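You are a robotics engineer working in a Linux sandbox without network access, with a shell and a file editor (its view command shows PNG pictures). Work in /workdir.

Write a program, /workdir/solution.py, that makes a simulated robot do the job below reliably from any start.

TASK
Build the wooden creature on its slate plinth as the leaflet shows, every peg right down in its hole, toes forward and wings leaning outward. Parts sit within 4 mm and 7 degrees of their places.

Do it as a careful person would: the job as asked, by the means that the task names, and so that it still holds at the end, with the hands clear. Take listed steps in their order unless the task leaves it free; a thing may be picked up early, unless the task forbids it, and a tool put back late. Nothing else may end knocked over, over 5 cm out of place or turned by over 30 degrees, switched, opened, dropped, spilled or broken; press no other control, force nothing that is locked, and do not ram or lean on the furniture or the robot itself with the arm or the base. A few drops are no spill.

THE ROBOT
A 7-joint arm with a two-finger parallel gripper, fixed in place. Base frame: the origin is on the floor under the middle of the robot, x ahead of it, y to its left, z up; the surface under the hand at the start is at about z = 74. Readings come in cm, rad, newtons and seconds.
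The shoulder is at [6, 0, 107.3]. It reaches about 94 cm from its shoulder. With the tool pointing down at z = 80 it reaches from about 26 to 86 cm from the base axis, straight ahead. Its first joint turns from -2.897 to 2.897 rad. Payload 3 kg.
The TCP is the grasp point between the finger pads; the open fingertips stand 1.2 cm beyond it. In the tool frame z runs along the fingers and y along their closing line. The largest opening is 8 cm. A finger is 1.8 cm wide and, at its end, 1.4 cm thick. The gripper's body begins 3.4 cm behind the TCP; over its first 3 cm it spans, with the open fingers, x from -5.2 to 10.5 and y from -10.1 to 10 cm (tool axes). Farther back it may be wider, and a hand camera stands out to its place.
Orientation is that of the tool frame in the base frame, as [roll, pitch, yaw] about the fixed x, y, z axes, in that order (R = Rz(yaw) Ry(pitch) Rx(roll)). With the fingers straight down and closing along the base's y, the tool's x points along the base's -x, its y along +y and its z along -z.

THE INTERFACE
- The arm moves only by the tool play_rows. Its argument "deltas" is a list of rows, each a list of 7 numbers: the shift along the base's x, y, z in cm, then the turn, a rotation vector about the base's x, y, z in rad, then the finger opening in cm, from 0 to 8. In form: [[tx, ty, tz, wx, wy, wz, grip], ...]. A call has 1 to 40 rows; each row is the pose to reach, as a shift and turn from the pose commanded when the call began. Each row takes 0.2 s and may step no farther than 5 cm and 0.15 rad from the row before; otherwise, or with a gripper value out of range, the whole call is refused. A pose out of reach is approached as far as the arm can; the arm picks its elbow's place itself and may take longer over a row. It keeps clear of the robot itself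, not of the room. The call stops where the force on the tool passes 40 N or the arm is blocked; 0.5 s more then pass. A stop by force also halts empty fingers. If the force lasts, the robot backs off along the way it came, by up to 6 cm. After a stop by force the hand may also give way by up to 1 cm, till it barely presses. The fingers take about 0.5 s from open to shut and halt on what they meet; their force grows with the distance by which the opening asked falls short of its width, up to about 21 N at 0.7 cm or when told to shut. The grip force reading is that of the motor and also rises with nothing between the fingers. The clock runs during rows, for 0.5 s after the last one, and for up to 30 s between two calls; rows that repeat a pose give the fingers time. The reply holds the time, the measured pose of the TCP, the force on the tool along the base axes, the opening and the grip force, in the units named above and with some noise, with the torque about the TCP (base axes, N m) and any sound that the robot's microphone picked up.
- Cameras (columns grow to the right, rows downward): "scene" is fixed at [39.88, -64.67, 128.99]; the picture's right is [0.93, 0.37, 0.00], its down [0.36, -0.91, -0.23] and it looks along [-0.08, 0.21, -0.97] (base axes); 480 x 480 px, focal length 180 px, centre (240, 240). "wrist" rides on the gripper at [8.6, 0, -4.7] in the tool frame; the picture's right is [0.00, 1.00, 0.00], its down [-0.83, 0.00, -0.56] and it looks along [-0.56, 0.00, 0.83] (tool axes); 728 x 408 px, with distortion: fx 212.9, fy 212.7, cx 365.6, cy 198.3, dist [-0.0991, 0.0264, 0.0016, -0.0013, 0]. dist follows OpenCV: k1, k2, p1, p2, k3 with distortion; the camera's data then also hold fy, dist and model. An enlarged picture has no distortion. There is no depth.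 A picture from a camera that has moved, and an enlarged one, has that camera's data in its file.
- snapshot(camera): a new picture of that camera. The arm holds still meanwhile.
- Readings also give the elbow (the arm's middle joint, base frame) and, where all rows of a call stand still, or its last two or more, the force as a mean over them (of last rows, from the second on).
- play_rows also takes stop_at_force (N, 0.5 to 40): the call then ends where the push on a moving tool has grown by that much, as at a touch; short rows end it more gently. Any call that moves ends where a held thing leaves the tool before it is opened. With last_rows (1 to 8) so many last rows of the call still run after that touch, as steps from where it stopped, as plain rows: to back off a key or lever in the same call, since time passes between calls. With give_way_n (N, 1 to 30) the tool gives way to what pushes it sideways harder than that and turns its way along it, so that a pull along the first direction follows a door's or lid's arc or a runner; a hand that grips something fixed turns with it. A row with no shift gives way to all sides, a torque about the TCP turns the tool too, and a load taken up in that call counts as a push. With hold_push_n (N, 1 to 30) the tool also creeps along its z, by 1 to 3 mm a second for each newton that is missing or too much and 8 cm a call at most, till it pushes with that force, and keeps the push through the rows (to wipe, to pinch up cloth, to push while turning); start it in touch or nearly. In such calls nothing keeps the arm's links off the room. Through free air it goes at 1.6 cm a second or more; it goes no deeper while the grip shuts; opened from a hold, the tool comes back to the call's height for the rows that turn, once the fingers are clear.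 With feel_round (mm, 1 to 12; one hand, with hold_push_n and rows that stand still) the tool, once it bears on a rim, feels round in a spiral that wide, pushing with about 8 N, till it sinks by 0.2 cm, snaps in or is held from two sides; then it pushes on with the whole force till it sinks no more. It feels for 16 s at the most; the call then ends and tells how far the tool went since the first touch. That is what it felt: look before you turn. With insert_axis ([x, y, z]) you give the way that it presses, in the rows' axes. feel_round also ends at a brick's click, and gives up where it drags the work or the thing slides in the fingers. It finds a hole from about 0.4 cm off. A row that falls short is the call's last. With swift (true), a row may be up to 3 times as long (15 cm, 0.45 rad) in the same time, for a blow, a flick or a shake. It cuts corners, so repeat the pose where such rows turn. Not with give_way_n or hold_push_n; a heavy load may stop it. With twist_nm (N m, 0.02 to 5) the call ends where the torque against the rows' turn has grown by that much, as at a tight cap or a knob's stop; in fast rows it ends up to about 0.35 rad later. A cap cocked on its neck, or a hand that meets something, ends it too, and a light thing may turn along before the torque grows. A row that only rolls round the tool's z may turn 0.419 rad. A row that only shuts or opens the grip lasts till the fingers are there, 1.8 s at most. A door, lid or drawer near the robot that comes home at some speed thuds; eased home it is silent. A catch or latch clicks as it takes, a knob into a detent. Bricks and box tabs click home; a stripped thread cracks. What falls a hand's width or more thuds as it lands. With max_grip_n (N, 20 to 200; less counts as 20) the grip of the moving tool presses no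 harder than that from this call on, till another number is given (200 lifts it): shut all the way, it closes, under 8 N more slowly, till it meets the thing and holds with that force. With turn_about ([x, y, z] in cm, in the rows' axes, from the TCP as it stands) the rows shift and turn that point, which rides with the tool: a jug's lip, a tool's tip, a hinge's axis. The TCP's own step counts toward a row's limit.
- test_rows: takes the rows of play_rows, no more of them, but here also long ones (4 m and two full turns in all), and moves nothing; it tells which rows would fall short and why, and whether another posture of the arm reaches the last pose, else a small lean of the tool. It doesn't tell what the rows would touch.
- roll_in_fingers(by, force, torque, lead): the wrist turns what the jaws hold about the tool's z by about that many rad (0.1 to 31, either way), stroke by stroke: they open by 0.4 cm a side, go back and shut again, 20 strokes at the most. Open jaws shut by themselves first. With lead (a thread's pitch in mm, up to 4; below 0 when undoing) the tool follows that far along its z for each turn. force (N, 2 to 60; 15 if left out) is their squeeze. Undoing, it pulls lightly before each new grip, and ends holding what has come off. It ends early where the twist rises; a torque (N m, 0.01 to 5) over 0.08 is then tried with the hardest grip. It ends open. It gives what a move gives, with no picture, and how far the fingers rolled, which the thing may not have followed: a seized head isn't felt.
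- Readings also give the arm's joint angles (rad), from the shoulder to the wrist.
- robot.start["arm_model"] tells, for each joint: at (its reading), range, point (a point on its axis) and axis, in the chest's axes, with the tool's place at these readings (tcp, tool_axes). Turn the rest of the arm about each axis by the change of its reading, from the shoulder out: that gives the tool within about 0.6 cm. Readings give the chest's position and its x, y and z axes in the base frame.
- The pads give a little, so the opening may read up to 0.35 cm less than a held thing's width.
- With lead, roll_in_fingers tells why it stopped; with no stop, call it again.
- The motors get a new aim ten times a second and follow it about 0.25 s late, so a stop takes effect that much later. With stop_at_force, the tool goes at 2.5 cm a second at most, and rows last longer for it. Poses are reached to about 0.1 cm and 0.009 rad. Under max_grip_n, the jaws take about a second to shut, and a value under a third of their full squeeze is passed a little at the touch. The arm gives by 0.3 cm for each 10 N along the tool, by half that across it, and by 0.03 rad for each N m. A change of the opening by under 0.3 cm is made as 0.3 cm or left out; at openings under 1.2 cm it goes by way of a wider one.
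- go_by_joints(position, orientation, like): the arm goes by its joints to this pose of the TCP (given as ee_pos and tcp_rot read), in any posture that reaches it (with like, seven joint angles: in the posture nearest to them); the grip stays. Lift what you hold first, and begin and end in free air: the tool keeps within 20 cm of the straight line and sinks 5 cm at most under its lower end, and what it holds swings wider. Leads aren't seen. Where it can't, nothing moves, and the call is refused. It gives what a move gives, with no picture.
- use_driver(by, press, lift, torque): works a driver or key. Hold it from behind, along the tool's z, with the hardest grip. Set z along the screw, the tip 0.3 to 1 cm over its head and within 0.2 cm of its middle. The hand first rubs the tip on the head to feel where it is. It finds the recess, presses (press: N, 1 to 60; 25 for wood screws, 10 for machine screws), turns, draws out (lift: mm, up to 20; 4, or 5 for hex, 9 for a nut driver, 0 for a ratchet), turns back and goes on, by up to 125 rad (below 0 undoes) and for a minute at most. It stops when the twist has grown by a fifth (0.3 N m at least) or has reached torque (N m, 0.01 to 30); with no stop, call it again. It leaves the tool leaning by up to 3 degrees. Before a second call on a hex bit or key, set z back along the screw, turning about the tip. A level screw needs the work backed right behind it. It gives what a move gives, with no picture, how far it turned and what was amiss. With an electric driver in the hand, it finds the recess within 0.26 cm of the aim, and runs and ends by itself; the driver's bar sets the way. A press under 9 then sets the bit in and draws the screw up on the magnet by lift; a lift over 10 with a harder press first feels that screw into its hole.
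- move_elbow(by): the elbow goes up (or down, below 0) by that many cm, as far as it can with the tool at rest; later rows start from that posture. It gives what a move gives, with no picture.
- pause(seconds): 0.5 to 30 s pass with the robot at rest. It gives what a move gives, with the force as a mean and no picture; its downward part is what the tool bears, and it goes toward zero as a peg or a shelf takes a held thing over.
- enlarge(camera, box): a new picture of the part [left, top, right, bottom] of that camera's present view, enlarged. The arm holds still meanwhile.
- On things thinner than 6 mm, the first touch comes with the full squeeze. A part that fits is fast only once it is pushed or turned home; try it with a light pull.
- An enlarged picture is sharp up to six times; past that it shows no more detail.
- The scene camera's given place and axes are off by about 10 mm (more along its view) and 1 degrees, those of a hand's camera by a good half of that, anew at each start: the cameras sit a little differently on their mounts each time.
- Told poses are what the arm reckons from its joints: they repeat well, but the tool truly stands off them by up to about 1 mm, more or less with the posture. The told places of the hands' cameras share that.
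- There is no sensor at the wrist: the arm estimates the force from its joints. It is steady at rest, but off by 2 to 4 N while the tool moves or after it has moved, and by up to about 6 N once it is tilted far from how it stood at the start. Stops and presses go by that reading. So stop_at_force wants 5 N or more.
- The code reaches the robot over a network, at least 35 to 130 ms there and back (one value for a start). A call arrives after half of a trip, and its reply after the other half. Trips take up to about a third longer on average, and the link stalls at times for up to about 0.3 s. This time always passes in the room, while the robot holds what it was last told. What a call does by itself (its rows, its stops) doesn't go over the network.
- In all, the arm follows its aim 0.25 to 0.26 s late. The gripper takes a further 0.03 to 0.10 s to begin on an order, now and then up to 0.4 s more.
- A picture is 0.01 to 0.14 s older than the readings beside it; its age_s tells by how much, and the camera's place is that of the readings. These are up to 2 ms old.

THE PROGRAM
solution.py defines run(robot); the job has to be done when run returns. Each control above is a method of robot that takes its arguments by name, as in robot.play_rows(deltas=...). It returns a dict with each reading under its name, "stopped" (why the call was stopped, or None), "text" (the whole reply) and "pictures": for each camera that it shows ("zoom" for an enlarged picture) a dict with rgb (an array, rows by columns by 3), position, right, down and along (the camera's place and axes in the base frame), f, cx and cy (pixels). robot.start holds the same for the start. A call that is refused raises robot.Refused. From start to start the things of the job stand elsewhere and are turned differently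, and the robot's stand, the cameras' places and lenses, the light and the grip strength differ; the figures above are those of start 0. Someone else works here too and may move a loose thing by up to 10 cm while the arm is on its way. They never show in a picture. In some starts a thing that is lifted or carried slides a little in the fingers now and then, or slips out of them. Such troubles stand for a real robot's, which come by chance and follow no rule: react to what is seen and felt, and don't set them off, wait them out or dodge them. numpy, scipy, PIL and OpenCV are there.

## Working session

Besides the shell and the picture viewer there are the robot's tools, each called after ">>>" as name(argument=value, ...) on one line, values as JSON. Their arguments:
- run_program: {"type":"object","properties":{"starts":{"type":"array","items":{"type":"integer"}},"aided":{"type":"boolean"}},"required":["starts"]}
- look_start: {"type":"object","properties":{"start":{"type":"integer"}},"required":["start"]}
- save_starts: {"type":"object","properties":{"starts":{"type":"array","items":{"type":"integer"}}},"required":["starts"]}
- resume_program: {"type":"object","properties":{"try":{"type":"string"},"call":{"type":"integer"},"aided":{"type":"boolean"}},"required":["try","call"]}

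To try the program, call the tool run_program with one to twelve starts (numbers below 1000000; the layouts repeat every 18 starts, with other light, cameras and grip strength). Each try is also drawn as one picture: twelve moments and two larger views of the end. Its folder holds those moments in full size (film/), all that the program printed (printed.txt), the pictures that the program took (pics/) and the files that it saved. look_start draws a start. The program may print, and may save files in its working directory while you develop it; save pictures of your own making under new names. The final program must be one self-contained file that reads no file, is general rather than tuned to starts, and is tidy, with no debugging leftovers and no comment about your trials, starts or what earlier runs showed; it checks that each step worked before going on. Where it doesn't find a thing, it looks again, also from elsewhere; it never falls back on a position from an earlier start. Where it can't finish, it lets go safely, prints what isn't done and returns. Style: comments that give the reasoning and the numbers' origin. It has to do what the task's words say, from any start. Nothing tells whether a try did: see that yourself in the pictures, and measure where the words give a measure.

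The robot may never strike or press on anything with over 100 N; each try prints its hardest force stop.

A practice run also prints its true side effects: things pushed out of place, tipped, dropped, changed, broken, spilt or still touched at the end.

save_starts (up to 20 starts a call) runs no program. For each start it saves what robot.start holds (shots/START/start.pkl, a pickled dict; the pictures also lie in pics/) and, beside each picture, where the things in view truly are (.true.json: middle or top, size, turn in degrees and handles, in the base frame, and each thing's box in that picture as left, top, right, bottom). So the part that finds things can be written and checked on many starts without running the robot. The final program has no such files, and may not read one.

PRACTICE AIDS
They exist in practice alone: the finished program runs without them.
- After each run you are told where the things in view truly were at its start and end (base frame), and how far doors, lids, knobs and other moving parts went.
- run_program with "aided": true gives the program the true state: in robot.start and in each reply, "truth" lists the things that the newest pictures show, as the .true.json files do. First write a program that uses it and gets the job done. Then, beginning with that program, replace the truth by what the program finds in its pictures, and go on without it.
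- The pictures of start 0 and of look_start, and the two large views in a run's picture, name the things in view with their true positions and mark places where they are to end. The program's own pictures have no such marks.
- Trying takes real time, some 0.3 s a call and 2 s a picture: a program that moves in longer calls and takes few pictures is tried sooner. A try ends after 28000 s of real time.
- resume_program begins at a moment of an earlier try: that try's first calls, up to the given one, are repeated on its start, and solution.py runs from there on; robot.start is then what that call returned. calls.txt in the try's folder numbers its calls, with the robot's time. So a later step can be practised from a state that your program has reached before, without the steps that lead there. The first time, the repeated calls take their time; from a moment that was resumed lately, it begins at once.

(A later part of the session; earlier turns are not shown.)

```bash
cd /workdir; cat dev/src/50_arm.py
```

```text
# ---------------------------------------------------------------------------- moving the arm

DOWN = np.diag([-1.0, 1.0, -1.0])       # fingers down; the wrist camera is on the robot's side and looks outward


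def radial(point):
    return np.arctan2(point[1], point[0] - Kinematics.SHOULDER[0])


def glide(A, B, extra=0):
    """The straight way between two poses, as a function of its share; extra adds full turns of the wrist."""
    swing = turn_onto(A[:3, 2], B[:3, 2])
    roll = turn_vector(A[:3, :3].T @ swing.T @ B[:3, :3])[2]
    roll -= 2 * np.pi * np.sign(roll) * extra
    swing = turn_vector(swing)

    def way(t):
        return pose(A[:3, 3] + t * (B[:3, 3] - A[:3, 3]), turn(t * swing) @ A[:3, :3] @ turn(t * roll * EZ))
    way.length, way.angle = apart(A, B)[0], np.hypot(np.linalg.norm(swing), roll)
    return way


def chain(poses):
    return [glide(A, B) for A, B in zip(poses, poses[1:])]


def stepped(ways, length, angle, eased=False):
    """Poses along the ways, no farther apart than length and angle."""
    poses = []
    for way in ways:
        n = int(np.ceil(max(way.length / length, way.angle / angle) * (1.25 if eased else 1)))
        t = np.arange(1, n + 1) / max(n, 1)
        poses += map(way, t - np.sin(2 * np.pi * t) / (8 * np.pi) if eased else t)
        poses += [way(1)] * (eased and n > 0)       # the arm lags, so it would cut the corner without this
    return poses


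class Arm:
    def __init__(self, robot):
        self.robot, self.kinematics = robot, Kinematics(robot.start)
        self.grip = min(robot.start["opening"], 8)
        self.load = None        # what is held: a Thing whose pose is in the tool frame
        self.note(robot.start)

    def note(self, reply):
        self.T = pose(reply["ee_pos"], Rotation.from_euler("xyz", reply["tcp_rot"]).as_matrix())
        self.q, self.force = np.array(reply["joint angles"]), np.array(reply["wrist_force"])
        self.opening, self.stopped = reply["opening"], reply["stopped"]

    def rows(self, poses):
        """Rows count from the measured pose, so that each call makes up for what the last fell short by."""
        return [[*map(float, P[:3, 3] - self.T[:3, 3]), *map(float, turn_vector(P[:3, :3] @ self.T[:3, :3].T)),
                 float(self.grip)] for P in poses]

    def play(self, poses, **options):
        """Goes through the poses; tells whether it got to the end without a stop."""
        while poses:
            count = next((k for k, P in enumerate(poses) if k == 40 or apart(P, self.T)[1] > 2.8), len(poses))
            self.note(self.robot.play_rows(deltas=self.rows(poses[:count]), **options))
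            if self.stopped or apart(self.T, poses[count - 1])[0] > 1:
                return False
            poses = poses[count:]
        return True

    def move(self, T, step=2.0, **options):
        return self.play(stepped([glide(self.T, T)], step, 0.1) or [T], **options)

    def settle(self, T, point=(0, 0, 0)):
        """Brings a point of the tool to where T puts it. The joints stick within about 0.5 mm of their aim."""
        force = self.force
        for _ in range(4):
            miss = carry(T, point) - carry(self.T, point)
            if np.linalg.norm(self.force - force) > 5:      # something is in the way
                return
            if apart(self.T, T)[1] > 0.012:
                self.move(T)
            elif np.linalg.norm(miss) > 0.04:
                self.move(shifted(self.T, 0.75 * miss))

        self.grip = np.clip(opening, 0, 8)
        self.play([self.T] * 2)

    def room(self, poses, heights):
        room = heights.gripper_room(poses, self.opening if self.load else max(self.grip, self.opening))
        if self.load:
            room = np.minimum(room, heights.room(poses, carry(self.load.T, self.load.shape.skin(0.4))))
        return room

    def follow(self, q, ways):
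        """The postures that the arm will pass through on the ways; None if it gets stuck."""
        postures = [q]
        for P in stepped(ways, 4, 0.25):
            (q,), (there,) = self.kinematics.solve(P[None], q[None], 6)
            if not there:
                return None
            postures.append(q)
        return np.array(postures)

    def passable(self, ways, heights):
        postures = self.follow(self.q, ways)
        return postures is not None and np.isfinite(self.kinematics.strain(postures, heights).max())

    def plan_way(self, goal, heights, then, extra):
        """Up, across and down, no higher than needed. Gives a cost, the three ways, and whether to raise the elbow."""
        start, kinematics = self.T, self.kinematics
        ends = np.clip(self.room([start, goal], heights).min(), 0.5, 1.5)
        hanging = np.vstack([HAND.corners, FINGER.corners] + [carry(load.T, load.shape.corners) for load in [self.load] if load])
        onward = chain([goal, *then])
        for rise in (0, 2, 4, 6, 8, 10, 13, 16, 19, 22, 26, 30):
            z = min(start[2, 3], goal[2, 3]) + rise
            corners = [shifted(T, EZ * max(0, z - T[2, 3])) for T in (start, goal)]
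            ways = [glide(start, corners[0]), glide(*corners, extra), glide(corners[1], goal)]
            # A long way leads above all loose parts (7 cm), for one may have been moved since it was seen.
            if ways[1].length > 15 and min(carry(T, hanging)[:, 2].min() for T in corners) < MAT + 7.5:
                continue
            if self.room([corners[0]] + stepped(ways[1:2], 1.5, 0.1), heights).min() < (1.5 if rise else ends):
                continue
            up = self.follow(self.q, ways[:1])
            across = None if up is None or ways[1].angle > 5.8 else self.follow(up[-1], ways[1:2])
            if across is None:
                return None
            if not np.isfinite(kinematics.strain(across, heights).max()):
                continue
            # The elbow drifts aside as the arm moves about. Raised, it is where the planning takes it to be.
            (raised,), (fine,) = kinematics.solve(corners[1][None], across[-1:], 16, elbow_up=True)
            options = []
            for q, effort in [(across[-1], 0.3 * abs(raised[2] - across[-1, 2])), (raised, 0.06)][:1 + fine]:
                down = self.follow(q, ways[2:] + onward)
                if down is not None:
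                    strains = kinematics.strain(np.vstack([(q + across[-1]) / 2, down]), heights)
                    options.append(((strains.max() + strains[-1]) / 2 + effort + 0.2 * ways[1].angle, ways, q is raised))
            return min(options, key=lambda option: option[0], default=None)
        return None

    def in_reach(self, poses):
        """The robot's own verdict."""
        poses = poses[::-1][::len(poses) // 38 + 1][::-1]
        return not poses or "fall short" not in self.robot.test_rows(deltas=self.rows(poses))["text"]

    def run_along(self, ways, onward=()):
        if not self.in_reach(stepped([*ways, *onward], 8, 0.4)):
            return False
        if not self.play(stepped(ways, 3.0 if self.load else 4.5, 0.14, eased=True)):
            raise Trouble(f"the arm was stopped on its way ({self.stopped})")
        return True

    def go_by_rows(self, goal, heights, then=()):
        """Tries the wrist's turn both ways round; then are poses that have to be in reach afterwards."""
        options = []
        for extra in (0, 1):
            if not options or options[0][0] > 1.5:
                options += filter(None, [self.plan_way(goal, heights, then, extra)])
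        cost, ways, raise_elbow = min(options, key=lambda option: option[0], default=(np.inf, None, None))
        if not np.isfinite(cost):
            return False
        onward = chain([goal, *then])
        if not raise_elbow:
            return self.run_along(ways, onward)
        if not self.run_along(ways[:2]):
            return False
        before = self.q, self.T  # DEV
        self.note(self.robot.move_elbow(by=30))
        log("    elbow", np.round([before[0][2], self.q[2], self.kinematics.solve(self.T[None], before[0][None], 16, True)[0][0, 2]], 2), np.round(apart(before[1], self.T), 2), self.stopped or "")  # DEV
        return self.passable(ways[2:] + onward, heights) and self.run_along(ways[2:], onward)

    def way_out(self, T, q, heights):
        """Small steps from a cramped or far-flung pose to one high above the things, with the fingers down.

        Of all ways to go on, the ten most promising are kept. Gives the poses, and the posture at their end.
        """
        def steps(T, room):
            inward, upright = -level(radial(T[:3, 3])), turn_vector(turn_onto(T[:3, 2], -EZ))
            aside, upright = np.cross(EZ, inward), turn(upright * 0.12 / max(np.linalg.norm(upright), 0.12))
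            # While the fingers are still among things, there is but one safe way.
            ways = (EZ, -T[:3, 2], inward, inward + EZ, aside, -aside, 0 * EZ) if room else [EZ if self.load else -T[:3, 2]]
            return [pose(T[:3, 3] + 2 * unit(way), R @ T[:3, :3]) for R in (np.eye(3), upright) for way in ways]

        paths, postures, rooms, seen = [[T]], q[None], self.room([T], heights), set()
        for _ in range(60):
            parent, poses = map(np.array, zip(*[(k, step) for k, path in enumerate(paths) for step in steps(path[-1], rooms[k])]))
            postures, there = self.kinematics.solve(poses, postures[parent], 6)
            rooms, before = self.room(poses, heights), rooms[parent]
            left = (np.maximum(110 - poses[:, 2, 3], 0) + 10 * np.maximum(np.arccos(np.clip(-poses[:, 2, 2], -1, 1)) - 0.6, 0)
                    + np.maximum(np.linalg.norm(poses[:, :2, 3] - Kinematics.SHOULDER[:2], axis=1) - 60, 0))
            costs = left + 2 * self.kinematics.strain(postures, heights) + 4 * np.maximum(1.5 - rooms, 0)
            kept = []
            for k in np.argsort(costs):
                place = tuple(np.round(poses[k, :3, 2:] * (15, 1)).ravel())
                if there[k] and costs[k] < np.inf and rooms[k] >= min(before[k], 0.5) and place not in seen and len(kept) < 10:
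                    kept.append(k)
                    seen.add(place)
            if not kept:
                break
            paths, postures, rooms = [paths[parent[k]] + [poses[k]] for k in kept], postures[kept], rooms[kept]
            if left[kept[0]] == 0:
                return paths[0], postures[0]
        raise Trouble("the arm finds no way")

    def go_up(self, heights):
        if not self.play(self.way_out(self.T, self.q, heights)[0]):
            raise Trouble(f"the arm was stopped on its way up ({self.stopped})")

    def go_by_joints(self, posture, T=None):
        """This may stray 20 cm sideways and 5 cm down, so it is done high up only."""
        if T is None:
            T = pose(*(values[0] for values in self.kinematics.forward(posture[None])[:2]))
        try:
            self.note(self.robot.go_by_joints(position=T[:3, 3].tolist(), like=posture.tolist(),
                                              orientation=Rotation.from_matrix(T[:3, :3]).as_euler("xyz").tolist()))
        except self.robot.Refused:
            return False
        if self.stopped:
            raise Trouble(f"the arm was stopped as it changed its posture ({self.stopped})")
        return True

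    def way_in(self, way, heights, then):
        """The way, if the arm can follow it. It may be bent aside, to lead the wrist round its stretched posture."""
        axis, shares = level(radial(way[-1][:3, 3])), np.sin(np.linspace(0, 1.2, len(way)).clip(0, 1) * np.pi)
        for bend in (0, 0.3, -0.3, 0.6, -0.6):
            bent = [self.T] + [turned_about(T, turn(bend * share * axis), T[:3, 3]) for T, share in zip(way, shares)]
            if (np.all(self.room(bent[1:], heights) >= np.minimum(self.room(way, heights), 1.5))
                    and self.passable(chain([*bent, *then]), heights)):
                log("    bend", bend)  # DEV
                return stepped(chain(bent), 2.5, 0.13)
        raise Trouble("the arm finds no way in")

    def travel(self, goal, heights, then=()):
        """Goes to the goal, if need be by way of a place high above the things and a change of posture there."""
        if self.go_by_rows(goal, heights, then):
            return
        log("    by way out")  # DEV
        way, posture = self.way_out(goal, self.kinematics.reach([goal], heights)[0][0], heights)
        self.go_up(heights)
        if self.go_by_rows(goal, heights, then):
            return
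        way = way[::-1]
        if not self.go_by_rows(way[0], heights, [*way[1:], *then]):
            log("    by joints")  # DEV
            # With the upper arm upright and the hand 35 cm over the table, the shoulder can unwind without a swing.
            upright = [q * (1, 0, 1, 0, 0, 0, 1) + (0, 0, 0, 1.9, 0, 1.1, 0) for q in (self.q, posture)]
            if not (self.go_by_joints(posture, way[0]) or all(map(self.go_by_joints, upright)) and self.go_by_joints(posture, way[0])):
                raise Trouble("the arm can't change its posture")
        if not self.play(self.way_in(way, heights, then)):
            raise Trouble(f"the arm was stopped on its way ({self.stopped})")

    def blockers(self):
        return [Thing(PALM, self.T)] + [Thing(FINGER, self.T @ F) for F in finger_poses(self.opening)]


class Camera:
    """The wrist camera, with its true mount and its colour balance."""

    def __init__(self, arm):
        self.arm, self.lens = arm, arm.robot.start["pictures"]["wrist"]
        self.told = inverse(arm.T) @ View(self.lens).told
        self.mount, self.grey = np.eye(4), np.full(3, 130.0)

    def shoot(self, target, field):
        """An enlarged picture of field cm to all sides of the target."""
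        lens, (height, width) = self.lens, self.lens["rgb"].shape[:2]
        x, y, depth = carry(inverse(self.arm.T @ self.told @ self.mount), target)
        off = np.array([x, y]) / depth
        off *= 1 + lens["dist"][0] * (off @ off) + lens["dist"][1] * (off @ off) ** 2
        half = np.clip(lens["f"] * field / depth, height / 12, height / 2) * np.array([width / height, 1])
        centre = np.clip(lens["f"] * off + (lens["cx"], lens["cy"]), half, (width, height) - half)
        reply = self.arm.robot.enlarge(camera="wrist", box=np.r_[centre - half, centre + half].round(1).tolist())
        return View(reply["pictures"]["zoom"], self.mount, self.grey, self.arm.blockers())

    def stand(self, target, sight, distance, R):
        """The tool's pose, turned as R, from which the camera sees the target along sight."""
        return pose(target - distance * sight - R @ (self.told @ self.mount)[:3, 3], R)

    def look(self, target, sight, distance, field, heights, turns=None):
        """Sees the target along sight, with as little turning as may be; None if it can't be done."""
        if turns is None:
            turns = [self.arm.T[:3, :3]] + [turn((radial(target) + yaw) * EZ) @ turn(pitch * EY) @ DOWN
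                                            for yaw in np.arange(-3, 5) * np.pi / 4 for pitch in (0, -0.35, 0.35)]
        seen = [sight @ R @ self.told[:3, :3] for R in turns]
        # The fingers fill the lower third of the picture.
        stands = [self.stand(target, sight, distance + more, R) for R, (x, y, z) in zip(turns, seen)
                  if abs(x) < 0.8 * z and -0.62 * z < y < 0.05 * z for more in (0, 4)]
        stands = [T for T, room in zip(stands, self.arm.room(stands, heights) if stands else ()) if room >= 1.5]
        if not stands:
            return None
        costs = self.arm.kinematics.reach(stands, heights)[1] + [
            0.8 * apart(T, self.arm.T)[1] + 0.1 * np.linalg.norm((T @ self.told)[:3, 3] - target) for T in stands]
        for k in np.argsort(costs)[:3]:
            try:
                if np.isfinite(costs[k]):
                    self.arm.travel(stands[k], heights)
                    return self.shoot(target, field)
            except Trouble:
                pass
        return None


def slanting(azimuth, tilt):
    """A line of sight that leans from straight down toward the azimuth."""
    return np.sin(tilt) * level(azimuth) - np.cos(tilt) * EZ
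```

```bash
cd /workdir; cat dev/src/30_vision.py
```

```text
# ---------------------------------------------------------------------------- pictures

def ramp(x, low, high):
    return np.clip((x - low) / (high - low), 0, 1)


def tint(rgb):
    """Redness, blueness and lightness of colours that are scaled so that the grey mat reads 100."""
    r, g, b = np.moveaxis(np.log(np.maximum(rgb, 0) + 10), -1, 0)
    return r - g, b - g, (r + g + b) / 3 - np.log(110)


def likeness(colour, rgb):
    """From 0 to 1, how much pixels look like a paint. The ramps lie between the paints' measured tints."""
    red, blue, light = tint(rgb)
    if colour == "teal":
        return ramp(-red, 0.2, 0.45)
    if colour == "purple":
        return ramp(blue, 0.15, 0.35) * ramp(red, 0.03, 0.15)
    if colour == "yellow":
        return ramp(-blue, 0.6, 0.85) * ramp(-red, -0.42, -0.3)
    if colour == "orange":
        return ramp(red - blue, 0.95, 1.25) * ramp(red, 0.3, 0.42) * ramp(-blue - 0.7 * red, 0.0, 0.2)
    if colour == "red":
        return ramp(red, 0.65, 0.9)
    if colour in ("peg", "holder"):
        return ramp(red - blue, 0.15, 0.35) * ramp(-red, -0.9, -0.7) * ramp(-blue, 0.0, 0.1)
    if colour == "cream":
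        return ramp(red - blue, 0.05, 0.14) * ramp(-red, -0.3, -0.2) * ramp(-blue, 0.0, 0.06)
    if colour == "grey":
        return ramp(-np.hypot(red, blue), -0.22, -0.1)
    return np.ones_like(light)


class View:
    """A picture as an ideal pinhole camera would have taken it, and that camera's pose."""

    def __init__(self, picture, mount=np.eye(4), grey=(130, 130, 130), blockers=()):
        self.f, self.centre = picture["f"], np.array([picture["cx"], picture["cy"]]) - 0.5
        self.raw = picture["rgb"]
        if picture.get("dist") is not None:
            lens = np.array([[self.f, 0, self.centre[0]], [0, picture["fy"], self.centre[1]], [0, 0, 1]])
            ideal = lens.copy()
            ideal[1, 1] = self.f
            self.raw = cv2.undistort(self.raw, lens, np.asarray(picture["dist"], float), None, ideal)
        self.size = np.array(self.raw.shape[1::-1])
        axes = Rotation.from_matrix(np.c_[picture["right"], picture["down"], picture["along"]]).as_matrix()
        self.told = pose(picture["position"], axes)
        self.T = self.told @ mount
        self.blockers = list(blockers)      # the gripper, and what it holds
        self.balance(grey)

    def balance(self, grey):
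        self.rgb = cv2.GaussianBlur(self.raw.astype(np.float32), (0, 0), 0.7) * (100 / np.float32(grey))
        self.masks = {}

    def project(self, points, T=None):
        """Pixels and depths."""
        T = self.T if T is None else T
        local = (points - T[:3, 3]) @ T[:3, :3]
        depth = np.maximum(local[..., 2], 0.5)
        return self.centre + self.f * local[..., :2] / depth[..., None], depth

    def on_level(self, pixels, z):
        ray = np.insert((np.asarray(pixels) - self.centre) / self.f, 2, 1, axis=-1) @ self.T[:3, :3].T
        return self.T[:3, 3] + ray * ((z - self.T[2, 3]) / np.minimum(ray[..., 2:], -1e-3))

    def shows(self, pixels, border=2):
        return np.all((pixels > border) & (pixels < self.size - 1 - border), axis=-1)

    def sample(self, pixels, image=None):
        pixels = pixels.astype(np.float32)
        return cv2.remap(self.rgb if image is None else image, pixels[..., 0], pixels[..., 1],
                         cv2.INTER_LINEAR, borderMode=cv2.BORDER_REPLICATE)

    def mask(self, colour):
        if colour not in self.masks:
            like = likeness(colour, self.rgb)
            if colour == "cream":   # its hue is nearly the table's, but it holds more blue than what is around it
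                size = int(2.2 * self.f / (self.T[2, 3] - TABLE)) | 1
                blue = cv2.GaussianBlur(np.log(self.rgb[..., 2] + 10), (0, 0), 1)
                like *= ramp(cv2.morphologyEx(blue, cv2.MORPH_TOPHAT, np.ones((size, size))), 0.07, 0.17)
            self.masks[colour] = like.astype(np.float32)
        return self.masks[colour]

    def paint(self, shape):
        return self.mask(shape.colour) + (self.mask("orange") if shape is TAIL else 0)

    def outlines(self, shape, T):
        """The outlines of the shape's colours in the picture, the far ones first."""
        seen = sorted(((*self.project(carry(T, corners)), colour) for corners, colour in shape.patches),
                      key=lambda patch: -patch[1].mean())
        return [(cv2.convexHull(pixels.astype(np.float32))[:, 0], colour) for pixels, _, colour in seen]

    def covered(self, things, margin=0, bare=True):
        """The pixels that these things take up; without bare, only those with the things' main paint."""
        image = np.zeros(self.raw.shape[:2], np.uint8)
        for thing in things:
            for outline, colour in self.outlines(thing.shape, thing.T):
                cv2.fillConvexPoly(image, np.round(outline).astype(np.int32), int(bare or colour not in ("peg", "pale")))
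        return cv2.dilate(image, np.ones((2 * margin + 1,) * 2)) > 0


# ---------------------------------------------------------------------------- fitting models to edges

def in_the_way(view, shape, T, others):
    """Those of the other things that may hide a part of the shape."""
    eye, middle = view.T[:3, 3], carry(T, shape.middle)
    sight = middle - eye
    return [other for other in [*view.blockers, *others] if np.linalg.norm(
        other.middle - eye - sight * np.clip((other.middle - eye) @ sight / (sight @ sight), 0, 1)
    ) < shape.radius + other.shape.radius]


def visible_edges(view, shape, T, others=()):
    """The edge samples that the view should show: their numbers, their places, and the way outward."""
    s = shape.samples
    eye = carry(inverse(T), view.T[:3, 3])
    sight = unit(eye - s["at"])
    f1, f2 = (s["n1"] * sight).sum(1), (s["n2"] * sight).sum(1)
    outline = s["kind"] == Shape.OUTLINE
    k = np.flatnonzero(np.where(outline, f1 * f2 < 0, f1 > 0.2) & (np.abs((s["along"] * sight).sum(1)) < 0.95))
    k = k[view.shows(view.project(carry(T, s["at"][k]))[0], 6)]
    k = k[~shape.hides(eye, s["at"][k])]
    n1, n2, kind = s["n1"][k], s["n2"][k], s["kind"][k, None]
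    out = unit(np.cross(s["along"][k], sight[k]))
    out *= np.sign((out * np.where(kind == Shape.OUTLINE, n1 + n2, n2)).sum(1))[:, None]
    # A rounded edge stands back from the sharp one by its radius times this.
    back = ((n1 + n2) * out).sum(1) / np.maximum(1 + (n1 * n2).sum(1), 0.3) - 1
    at = s["at"][k] - out * (s["rounding"][k] * np.maximum(back, 0))[:, None]
    clear = np.ones(len(k), bool)
    for other in in_the_way(view, shape, T, others):
        into = inverse(other.T)
        clear &= ~other.shape.hides(carry(into, view.T[:3, 3]), carry(into @ T, at + 0.3 * sight[k]), -0.03)
    return k[clear], at[clear], out[clear]


def in_sight(view, shape, T, others):
    """Whether the view should show enough of the shape's edges (4 cm of them) to judge by."""
    return len(visible_edges(view, shape, T, others)[0]) > 26


def match_edges(view, shape, T, reach, others=()):
    """Searches across each visible edge, up to reach cm either way, for its image.

    Gives the samples' numbers and own places, the pixels found, the search directions and weights.
    """
    k, at, out = visible_edges(view, shape, T, others)
    if len(k) == 0:
        return k, at, np.zeros((0, 2)), np.zeros((0, 2)), np.zeros(0)
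    s = shape.samples
    u, depth = view.project(carry(T, at))
    along = unit(view.project(carry(T, at + 0.01 * s["along"][k]))[0] - u)
    normal = np.c_[along[:, 1], -along[:, 0]]
    normal *= np.sign((normal * (view.project(carry(T, at + 0.01 * out))[0] - u)).sum(1))[:, None]
    span = max(reach * view.f / np.median(depth), 1.5)
    step = max(0.75, span / 16)
    half = int(np.ceil(span / step))
    offsets = np.arange(-half - 4, half + 5) * step
    line = u[:, None] + offsets[None, :, None] * normal[:, None]
    rgb = sum(view.sample(line + t * along[:, None]) for t in (-1.5, 0, 1.5)) / 3
    red, blue, light = tint(rgb)

    def jump(x, d):
        return x[:, 4 + d:x.shape[1] - 4 + d] - x[:, 4 - d:x.shape[1] - 4 - d]

    kind, colour = s["kind"][k, None], s["colour"][k]
    # Shadows change lightness alone, so along outlines a change of hue counts for more.
    strength = np.where(kind == Shape.RIM, np.maximum(-jump(light, 2), 0),
                        np.sqrt(jump(red, 2) ** 2 + jump(blue, 2) ** 2 + 0.3 * jump(light, 2) ** 2))
    like = np.ones(light.shape)
    for c in set(colour):
        like[colour == c] = likeness(c, rgb[colour == c])
    painted = (colour != "any")[:, None] & (kind != Shape.RIM)
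    fits = np.where(painted, (0.1 + 0.9 * like[:, :-8]) * (1 - 0.65 * like[:, 8:]), 0.5)
    score = strength / (strength + 0.12) * fits
    best = (score * np.exp(-0.4 * (offsets[4:-4] / span) ** 2) * (1 + 0.1 * np.log(strength + 0.01))).argmax(1)
    # Blur mixes the two sides' colours, so the edge lies at the centre of the change in plain RGB.
    rows = np.arange(len(k))[:, None]
    near = rgb[rows, best[:, None] + np.arange(9)]
    slope = np.maximum((np.diff(near, axis=1) * unit(near[:, 6] - near[:, 2])[:, None]).sum(2), 0) ** 2
    slope *= np.exp(-0.5 * ((np.arange(8) - 3.5) / 2.5) ** 2)
    found = offsets[best + 4] + step * (slope @ (np.arange(8) - 3.5)) / (slope.sum(1) + 1e-6)
    return k, at, u + found[:, None] * normal, normal, ramp(score[rows[:, 0], best], 0.05, 0.3)


def fit(shape, T, views, others=(), reaches=(0.5, 0.3, 0.15, 0.1), spread=(1, 1, 1, 0.3, 0.3, 0.3), prior=None,
        frame=None, floor=None):
    """Moves a model until its edges lie on those of the views; gives its pose and the share that agrees.

    spread says how far it may be from the prior pose: shifts of the frame's origin and turns about
    it, in the frame's axes (if left out, the model's middle with the base's axes). floor gives the
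    height under points, for a thing that lies loose.
    """
    prior = T if prior is None else prior
    frame = pose(carry(prior, shape.middle)) if frame is None else frame
    axes, pivot = frame[:3, :3], carry(inverse(prior), frame[:3, 3])
    stiffness = 1 / np.square(spread)
    agree = 0.0
    for reach in reaches:
        matches = [(v, *match_edges(v, shape, T, reach, others)[1:]) for v in views]
        if sum(len(m[1]) for m in matches) < 10:
            return T, 0.0
        for _ in range(5):
            rows, errors, weights, pixels = [], [], [], []
            for view, at, found, normal, weight in matches:
                X = carry(T, at)
                u, depth = view.project(X)
                g = np.c_[normal, -(normal * (u - view.centre)).sum(1) / view.f] @ view.T[:3, :3].T
                rows.append(np.c_[g @ axes, np.cross(X - carry(T, pivot), g) @ axes])
                errors.append((normal * (found - u)).sum(1) * depth / view.f)
                weights.append(weight)
                pixels.append(depth / view.f)
            J, e, w = np.vstack(rows), np.concatenate(errors), np.concatenate(weights)
            # Neighbouring samples share their errors, so each counts as good to 0.7 mm only.
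            robust = w / (1 + (e / max(0.3 * reach, 0.03)) ** 2) ** 2 / 0.07 ** 2
            gone = np.r_[(carry(T, pivot) - frame[:3, 3]) @ axes, turn_vector(T[:3, :3] @ prior[:3, :3].T) @ axes]
            normal_matrix, pull = J.T @ (robust[:, None] * J) + np.diag(stiffness), J.T @ (robust * e) - stiffness * gone
            if floor:
                X = carry(T, shape.corners)
                gaps = X[:, 2] - floor(X)
                low = gaps < gaps.min() + 0.05
                row = np.r_[axes[2], np.cross(X[low].mean(0) - carry(T, pivot), EZ) @ axes]
                weight = 300 / (1 + (max(gaps.min(), 0) / 0.3) ** 2) ** 2      # it may lie on something else
                normal_matrix, pull = normal_matrix + weight * np.outer(row, row), pull - weight * gaps.min() * row
            x = np.linalg.solve(normal_matrix, pull)
            T = shifted(turned_about(T, turn(axes @ x[3:]), carry(T, pivot)), axes @ x[:3])
        agree = float(np.mean((w > 0.3) & (np.abs(e) < 0.045 + 0.5 * np.concatenate(pixels))))
    return T, agree


def paint_share(shape, T, views, others):
    """How well the shape's paint fills its outline (three quarters count as all) and ends there."""
    within, around = [], []
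    for view in views:
        depth = view.project(carry(T, shape.middle))[1]
        near = [other for other in in_the_way(view, shape, T, others) if other.shape.name != "holder"]
        hidden = view.covered([other for other in near if view.project(other.middle)[1] < depth])
        whole = [view.covered([Thing(shape, T), *near * beside], int(margin * view.f / depth) + 1)
                 for beside, margin in ((0, 0.7), (1, 0.1))]
        within.append(view.paint(shape)[view.covered([Thing(shape, T)], bare=False) & ~hidden])
        around.append(view.paint(shape)[whole[0] & ~whole[1]])
    within, around = (np.concatenate([*shares, [0]]).mean() for shares in (within, around))
    return min(1, within / (0.55 if shape is HORN else 0.75)) * (1 - around)


def overlap(a, b, margin=0.15):
    """Whether a good part of one thing lies inside the other, which is widened by the margin."""
    for one, other in ((a, b), (b, a)):
        if np.linalg.norm(one.middle - other.middle) < one.shape.radius + other.shape.radius:
            points = carry(inverse(other.T) @ one.T, one.shape.skin(0.4))
            if np.mean(np.any([(points @ p[:, :3].T + p[:, 3]).max(1) < margin for p in other.shape.planes], 0)) > 0.2:
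                return True
    return False


# ---------------------------------------------------------------------------- finding things

def best_match(features, templates, angles):
    """Slides turned templates over feature maps of the same scale; gives score, row, column and angle.

    Each template is a function of the template's own x and y in cells; its weights add up to zero.
    """
    best = (-np.inf, 0, 0, 0)
    for angle in angles:
        score = sum(cv2.filter2D(feature.astype(np.float32), -1, template(angle).astype(np.float32))
                    for feature, template in zip(features, templates))
        best = max(best, (score.max(), *np.unravel_index(score.argmax(), score.shape), angle))
    return best


def contrast(inside, around, cell, half):
    """A template that takes the mean over some rectangles less the mean over the rest of others."""
    grid = np.stack(np.meshgrid(*[np.arange(-round(half / cell), round(half / cell) + 1) * cell] * 2, indexing="ij"), -1)

    def template(angle):
        x, y = np.moveaxis(grid @ turn(angle * EZ)[:2, :2], -1, 0)
        first, second = (np.any([(x > a) & (x < b) & (y > c) & (y < d) for a, b, c, d in boxes], 0)
                         for boxes in (inside, around))
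        return first / first.sum() - (second & ~first) / (second & ~first).sum()
    return template


def from_above(view, T, cell, half):
    """The picture laid onto the level square around T; gives its tints and the cells' places."""
    steps = np.arange(-half, half + cell / 2, cell)
    places = carry(T, np.stack(np.broadcast_arrays(steps[:, None], steps, 0.0), -1))
    pixels, depth = view.project(places)
    seen = view.shows(pixels) & (depth > 1)
    return [np.where(seen, t, np.median(t[seen]) if seen.any() else 0) for t in tint(view.sample(pixels))], places


def find_board(view):
    """The mat is less warm in hue than the table around it and has teal things on it; the plinth is darker."""
    (red, blue, light), places = from_above(view, pose((40, 0, MAT)), 1.0, 90)
    mat, plinth = (*BOARD_X, *BOARD_Y), (-8.5, 8.5, -4.8, 4.8)
    middling = ramp(blue - red - np.median(blue - red), 0.08, 0.25) * ramp(np.median(light) - light, -0.7, -0.4)
    dark = np.minimum(cv2.medianBlur(light.astype(np.float32), 5) - cv2.blur(light, (25, 25)), 0).clip(-0.3)
    score, i, j, angle = best_match((middling + 4 * ramp(-red, 0.25, 0.45), -dark),
                                    (contrast([mat], [(-43, 43, -25, 13)], 1.0, 50),
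                                     contrast([plinth], [(-12, 12, -9, 7.5)], 1.0, 50)), np.radians(np.arange(0, 360, 3)))
    return pose(places[i, j], turn(angle * EZ)), score


def find_plinth(view, near, within):
    """Looks for the four dark holes, up to some cm from where they are expected."""
    (_, _, light), places = from_above(view, near, 0.15, within + 6)
    holes = [(x - l / 2, x + l / 2, y - 0.54, y + 0.54) for x, l in ((4, 1.08), (-3.4, 1.68)) for y in (-1.5, 1.5)]
    dark = np.minimum(cv2.morphologyEx(light, cv2.MORPH_BLACKHAT, np.ones((15, 15))), 0.5)
    score, i, j, angle = best_match([dark], [contrast(holes, [(-6, 6.5, -3.3, 3.3)], 0.15, 7.5)], np.arange(-7, 8) * 0.035)
    return pose(places[i, j], near[:3, :3] @ turn(angle * EZ)), score


def find_slid(things, views, others, within):
    """Finds things that may have slid together on their level, up to so far; gives their change of pose.

    Each shift and turn is rated by how much the pictures change across the things' edges, rather than along them.
    """
    shape, T = joined(things, 0.3), things[0].T
    middle, steps = carry(T, shape.middle), np.arange(-within, within + 0.1, 0.3)
    shifts, turns = np.array([(x, y, 0) for x in steps for y in steps]), np.arange(-12, 13) * 0.35 / shape.radius
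    scores = np.zeros((len(turns), len(shifts)))
    for view in views:
        k, at, _ = (values[::3] for values in visible_edges(view, shape, T, others))
        tints = cv2.GaussianBlur(np.dstack(tint(view.rgb)), (0, 0), 0.15 * view.f / view.project(middle)[1])
        dy, dx = np.gradient(tints, axis=(0, 1))
        change = np.dstack([(dx * dx - dy * dy).sum(2), 2 * (dx * dy).sum(2)]) / ((dx * dx + dy * dy).sum(2)[..., None] + 0.01 ** 2)
        for row, angle in zip(scores, turns) if len(k) else ():
            turned = turned_about(T, turn(angle * EZ), middle)
            points = carry(turned, at)
            x, y = unit(view.project(points + shape.samples["along"][k] @ turned[:3, :3].T)[0] - view.project(points)[0]).T
            pixels = view.project(np.float32(points + shifts[:, None]))[0]
            row += ((view.sample(pixels, change) * np.c_[y * y - x * x, -2 * x * y]).sum(2) * view.shows(pixels)).sum(1)
    scores = scores.reshape(len(turns), len(steps), len(steps))
    peaks = np.argsort(-scores * (scores == grey_dilation(scores, 5)), None)[:4]
    starts = [T] + [shifted(turned_about(T, turn(turns[k // len(shifts)] * EZ), middle), shifts[k % len(shifts)]) for k in peaks]
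    fits = [fit(shape, start, views, others, (0.4, 0.25, 0.15), (1, 1, 0.01, 0.001, 0.001, 0.1)) for start in starts]
    log("  slid", [(round(a, 2), show(F, T)[0][:2], show(F, T)[1][2]) for F, a in fits])  # DEV
    found, agree = max(fits, key=lambda f: f[1])
    return (found if agree > fits[0][1] + 0.1 else fits[0][0]) @ inverse(T)


def calibrate(views, plinth, mount):
    """The camera's true mount and the plinth's pose that together explain all views of the plinth.

    With each view comes the plinth's pose as fitted to it alone, in the camera's frame.
    """
    matches = [match_edges(view, PLINTH, view.T @ T, 0.1)[1:] for view, T in views]

    def unpack(x):
        return pose(x[:3], turn(x[3:6])), pose(x[6:9], turn(x[9] * EZ))

    def misfit(x, scale):
        mount, plinth = unpack(x)
        errors = []
        for (view, _), (at, found, normal, weight) in zip(views, matches):
            pixels, depth = view.project(carry(plinth, at), view.told @ mount)
            errors.append(((found - pixels) * normal).sum(1) * depth / view.f * weight)
        errors = np.concatenate(errors) / scale
        errors = scale * np.sign(errors) * np.sqrt(np.log1p(errors ** 2))       # stray matches count little
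        # Weak priors: the mount is off by about 6 mm and 0.6 degrees, and the plinth stands on the mat.
        return np.r_[errors, 0.1 * x[:3], 6 * x[3:6], 3 * (x[8] - MAT - PLINTH_HEIGHT)]

    x = np.r_[mount[:3, 3], turn_vector(mount[:3, :3]), plinth[:3, 3], heading(plinth)]
    for scale in (1.0, 0.25, 0.06):
        x = least_squares(misfit, x, args=[scale]).x
    return unpack(x)


def silhouette_guesses(view, shape, spot, floor):
    """For each way the shape may lie near the spot, the poses whose outline matches the paint best, with scores."""
    centre, depth = view.project(spot)
    scale = 6 * depth / view.f                      # 6 pixels to the cm are enough for this
    half = int(6 * (1.5 * shape.radius + 2))
    crop = np.array([[scale, 0, half - scale * centre[0]], [0, scale, half - scale * centre[1]]])
    paint, peg = (cv2.warpAffine(cv2.blur(mask, (max(1, round(1 / scale)),) * 2), crop, (2 * half + 1,) * 2)
                  for mask in (view.paint(shape), view.mask("peg")))
    guesses = []
    for down in shape.rests:
        lying = turn_onto(down, -EZ)
        best = []
        for yaw in np.arange(24) * np.pi / 12:
            R = turn(yaw * EZ) @ lying
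            T = pose(spot - R @ shape.middle, R)
            T[2, 3] += floor - carry(T, shape.corners)[:, 2].min()
            outlines = [(outline * scale, colour) for outline, colour in view.outlines(shape, T)]
            corners = np.vstack([outline for outline, _ in outlines])
            corner, size = corners.min(0) - 4, np.ceil(np.ptp(corners, axis=0)).astype(int) + 9
            if size.max() > 2 * half:
                continue
            image = np.zeros(size[::-1], np.uint8)
            for outline, colour in outlines:
                cv2.fillConvexPoly(image, np.round(16 * (outline - corner)).astype(np.int32),
                                   {"peg": 1, "pale": 3}.get(colour, 2), shift=4)
            inside, pegs = image == 2, image == 1
            if inside.sum() < 20:
                continue
            ring = (cv2.dilate(image, np.ones((7, 7))) > 0) & ~inside
            score = cv2.matchTemplate(paint, np.float32(inside / inside.sum() - ring / ring.sum()), cv2.TM_CCORR)
            if pegs.sum() > 10:
                score += 0.15 * (cv2.matchTemplate(peg, np.float32(pegs / pegs.sum()), cv2.TM_CCORR) - 0.7)
            _, top, _, place = cv2.minMaxLoc(score)
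            middle = carry(T, shape.middle)
            moved = view.project(middle)[0] + (np.array(place) - crop[:, 2] - corner) / scale
            best.append((top, shifted(T, view.on_level(moved, middle[2]) - middle)))
        peaks = [g for g, before, after in zip(best, best[-1:] + best, best[1:] + best[:1])
                 if g[0] >= max(before[0], after[0])]
        guesses += sorted(peaks, key=lambda g: -g[0])[:3]
    return guesses
```

```bash
cd /workdir/dev; cat v8.py top.py; cat ed.py; cat lg.sh; cat resume.py; cat recorder.py
```

```text
from top import *
import time
b=at_call(G,'33:44',899); w=b.shop; R=b.router
seats=STEPS[-1]; ims=[]
for t in [t for t in w.parts if t.shape is HORN]:
    H=w.heights(without=t); print(t.middle, 'r',np.linalg.norm(t.middle[:2]-(6,0)), t.T[:3,2])
    f=R.start(t,H); print(' firm',np.isfinite(f.costs).sum(),f.costs.min())
    g=rough_grasps(t,H); st=R.rough_start(t,H); print(' rough',len(g.poses),np.isfinite(st.costs).sum(),(st.costs+g.costs).min())
    for seat in seats:
        shape,goal,bearer=b.goal(seat); th=Station(shape,goal,H,w.arm.kinematics,bearer); print('  goal',np.isfinite(th.costs).sum(),th.costs.min(),R.plan(t,goal,bearer,H).dev)
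    ims.append(plan_view(w,t.middle,14,12)[0])
L=load_rec(rundir('33:44'))
for k in range(885,899):
    if L[k][0]=='enlarge': ims.append(cv2.imdecode(L[k][2]['pictures']['zoom']['rgb'],1)[...,::-1].copy())
sheet(ims,h=300)
# top.py "K:name"...: plan view round a part (x of the base to the top)
from lib import *
G=src(); globals().update(G); ims=[]
COL=dict(teal=(140,140,0),purple=(160,40,120),peg=(120,180,220),holder=(50,90,150),grey=(150,150,150),cream=(200,230,240),yellow=(0,220,240),red=(0,0,220),orange=(0,130,250),any=(90,90,90),pale=(200,230,240))
def plan_view(w,c,half=14,sc=16):
    im=np.full((2*half*sc,2*half*sc,3),(170,205,225),'u1'); P=[]
    for t in [Thing(BOARD,w.board),Thing(SURROUNDINGS,w.board),*w.things()]:
        for p,col in t.shape.pieces: X=carry(t.T,p); P.append((X[:,2].max() if t.shape is not SURROUNDINGS else 0,X,col))
    px=lambda X:np.int32(np.c_[c[1]-X[:,1],c[0]-X[:,0]]*sc+half*sc)
    for z,X,col in sorted(P,key=lambda p:p[0]): cv2.fillConvexPoly(im,cv2.convexHull(px(X)),COL[col])
    d=c[:2]-(6,0); d=d/np.linalg.norm(d); a=px(np.array([np.r_[c[:2]-d*8,0],np.r_[c[:2]-d*12,0]])); cv2.arrowedLine(im,tuple(a[0]),tuple(a[1]),(0,0,0),2)
    return im,px
if __name__=='__main__':
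  for a in sys.argv[1:]:
    k,name=a.split(':'); w=mockshop(G,int(k))
    for t in w.parts:
        if t.shape.name.endswith(name):
            r=np.linalg.norm(t.middle[:2]-(6,0))
            if name=='horn' and r<75: continue
            im,px=plan_view(w,t.middle,12,12); z=carry(t.T,t.shape.corners)[:,2]
            cv2.putText(im,f'{k} {t.shape.name[:5]} r{r:.0f} z{z.min():.1f}-{z.max():.1f}',(5,20),0,.55,(0,0,0),2); ims.append(im)
  sheet(ims,h=240)
def sub(f,a,b,n=1):
    import glob
    f=glob.glob(f'/workdir/dev/src/{f}*')[0]
    s=open(f).read(); assert s.count(a)>=1,(f,a); assert n!=1 or s.count(a)==1,('many',f,a); open(f,'w').write(s.replace(a,b))
def cut(f,a,b,new):
    """replaces from the start of a up to the start of b"""
    import glob
    f=glob.glob(f'/workdir/dev/src/{f}*')[0]
    s=open(f).read(); assert s.count(a)==1,(f,a,s.count(a)); i=s.index(a); j=s.index(b,i+1) if b else len(s); open(f,'w').write(s[:i]+new+s[j:])
#!/bin/bash
# short log of a run: lg.sh RUN [START]
for d in /workdir/runs/$(printf %03d $1)_start${2:-*}; do echo "== $d"; python - $d/log.txt <<'P'
import sys,re,ast
seat=[]
for l in open(sys.argv[1]):
    l=l.rstrip(); m=re.search(r'SEAT (.*?) (\d) ([\d.]+) (\(.*\))',l)
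    if m:
        s,w=ast.literal_eval(m[4])
        if float(m[3])<.65 or max(map(abs,s))>.15 or max(map(abs,w[:2]))>.05 or m[2]!='3': print(l[:140])
        else: seat.append(m[1])
    elif re.search(r'TROUBLE|slid\?|felt|!!|REFUSED|forgets|Error|File|lacking \[.+\]',l): print(l[:170])
    elif re.search(r'inspect .* \d \[',l):
        v=[float(x) for x in re.findall(r', ([\d.]+)\)',l)]
        if not v or v[0]<.65 or len(v)>1 and v[0]-v[1]<.1 or ' 3 [' not in l: print(l[:140])
    elif re.search(r'(before grasp|bearer|in hand) 0\.[0-5]',l): print(l[:140])
print('ok:',len(seat),'moves',sum('MOVE' in l for l in open(sys.argv[1])),'joints',sum('by joints' in l for l in open(sys.argv[1])))
P
done
# resume.py RUN:START CALL [extra.py]: builds a solution.py that goes on from the last snapshot at or before CALL
from lib import *
import base64,zlib,os
d=rundir(sys.argv[1]); L=load_rec(d); S=pickle.load(open(d+'/states.pkl','rb')); call=max(k for k in S if k<=int(sys.argv[2]))
last=next(r for n,kw,r in L[call::-1] if not isinstance(r,str) and r.get('ee_pos') is not None and n!='test_rows')
start=dict(L[0][2]); start['pictures']={k:dict(p,rgb=None) for k,p in start['pictures'].items()}
st=dict(call=call,state=S[call],start=start,last={k:last[k] for k in ('ee_pos','tcp_rot','joint angles','wrist_force','opening','stopped')})
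open('/tmp/extra.py','w').write(f"\nSTATE = pickle.loads(zlib.decompress(base64.b64decode({base64.b64encode(zlib.compress(pickle.dumps(st)))!r})))\n"+(open(sys.argv[3]).read() if len(sys.argv)>3 else ''))
os.system('/workdir/dev/build.sh /tmp/extra.py'); print('resume at call',call,'of',d)


# DEV ONLY
import pickle, time, traceback, base64, zlib
_run = run
STATE = None
_SEATS = [s for st in STEPS for s in st]
def dump_state(b):
    w = b.shop; T = w.things()
    return dict(board=w.board, plinth=w.plinth.T, mount=w.camera.mount, grey=w.camera.grey, told=w.camera.told, grip=float(w.arm.grip),
                parts=[(p.shape.name, p.T, T.index(p.into) if p.into in T else None, _SEATS.index(p.seat) if p.seat else None, p in b.checked) for p in w.parts])
def load_state(robot, d):
    w = Workshop(robot); w.calibrated = True; w.set_board(d['board']); w.plinth.T = d['plinth']
    w.camera.mount, w.camera.grey, w.camera.told, w.arm.grip = d['mount'], d['grey'], d['told'], d['grip']; S = {s.name: s for s in KIT}
    w.parts = [Thing(S[p[0]], p[1]) for p in d['parts']]; T = w.things(); b = Builder(w)
    for t, p in zip(w.parts, d['parts']):
        t.into, t.seat = None if p[2] is None else T[p[2]], None if p[3] is None else _SEATS[p[3]]
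        if p[4]: b.checked.add(t)
    return b
class _Log:
    def __init__(s): s.n, s.f = 0, open('rec.pkl', 'wb')
    def __len__(s): return s.n
    def append(s, x): pickle.dump(x, s.f); s.f.flush(); s.n += 1
class _Rec:
    def __init__(s, r):
        s._r, s.start, s.Refused, s.states = r, r.start, r.Refused, {}
        if STATE:
            s.start = dict(STATE['start'], **STATE['last']); s.start['pictures'] = {k: dict(p, rgb=np.zeros((408, 728, 3), 'u1')) for k, p in STATE['start']['pictures'].items()}
        s.log = _Log(); [s.log.append(x) for x in [('start', {}, _Rec.pack(s.start))] + [('skip', {}, '')] * (STATE['call'] if STATE else 0)]
    def snapshot(s, b): s.states[len(s.log) - 1] = dump_state(b); pickle.dump(s.states, open('states.pkl', 'wb'))
    @staticmethod
    def pack(rep):
        rep = dict(rep); rep['pictures'] = {k: dict(p, rgb=cv2.imencode('.png', p['rgb'], [16, 1])[1]) for k, p in (rep.get('pictures') or {}).items()}; return rep
    def __getattr__(s, n):
        def f(**kw):
            try: rep = getattr(s._r, n)(**kw)
            except s.Refused as e: s.log.append((n, kw, str(e))); log('    REFUSED', n, str(e)[:150]); raise
            s.log.append((n, kw, s.pack(rep)))
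            for line in rep['text'].split('\n'):
                if 'leant' in line or 'sound' in line or 'heard' in line: log('    !!', line[:150])
            return rep
        return f
def run(robot):
    r = _Rec(robot); globals()['REC'] = r; t0 = time.time(); c0 = time.process_time()
    try:
        if STATE:
            b = load_state(r, STATE['state']); globals().get('resumed', Builder.build)(b); print('left', [s[0].name for st in b.open_seats() for s in st])
        else: _run(r)
    except Exception: traceback.print_exc(file=sys.stdout, limit=-4); traceback.print_exc(file=LOG)
    finally:
        import resource; print('wall', round(time.time() - t0), 'cpu', round(time.process_time() - c0), 'MB', resource.getrusage(0).ru_maxrss // 1024)
_take = Hand.take
GRASPS = []
def _logged_take(self, views):
    try: return _take(self, views)
    finally: pickle.dump(GRASPS, open('grasps.pkl', 'wb'))
Hand.take = _logged_take
```

View /workdir/dev/t.png

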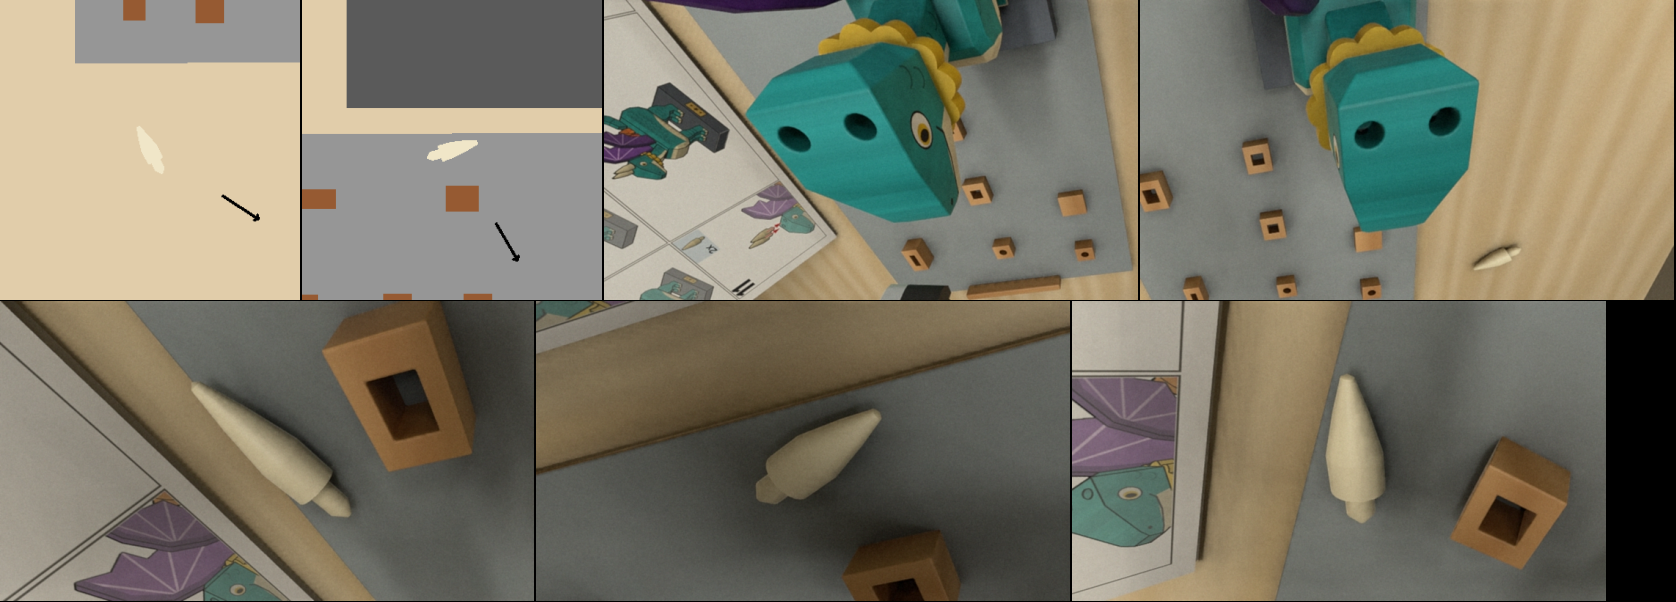

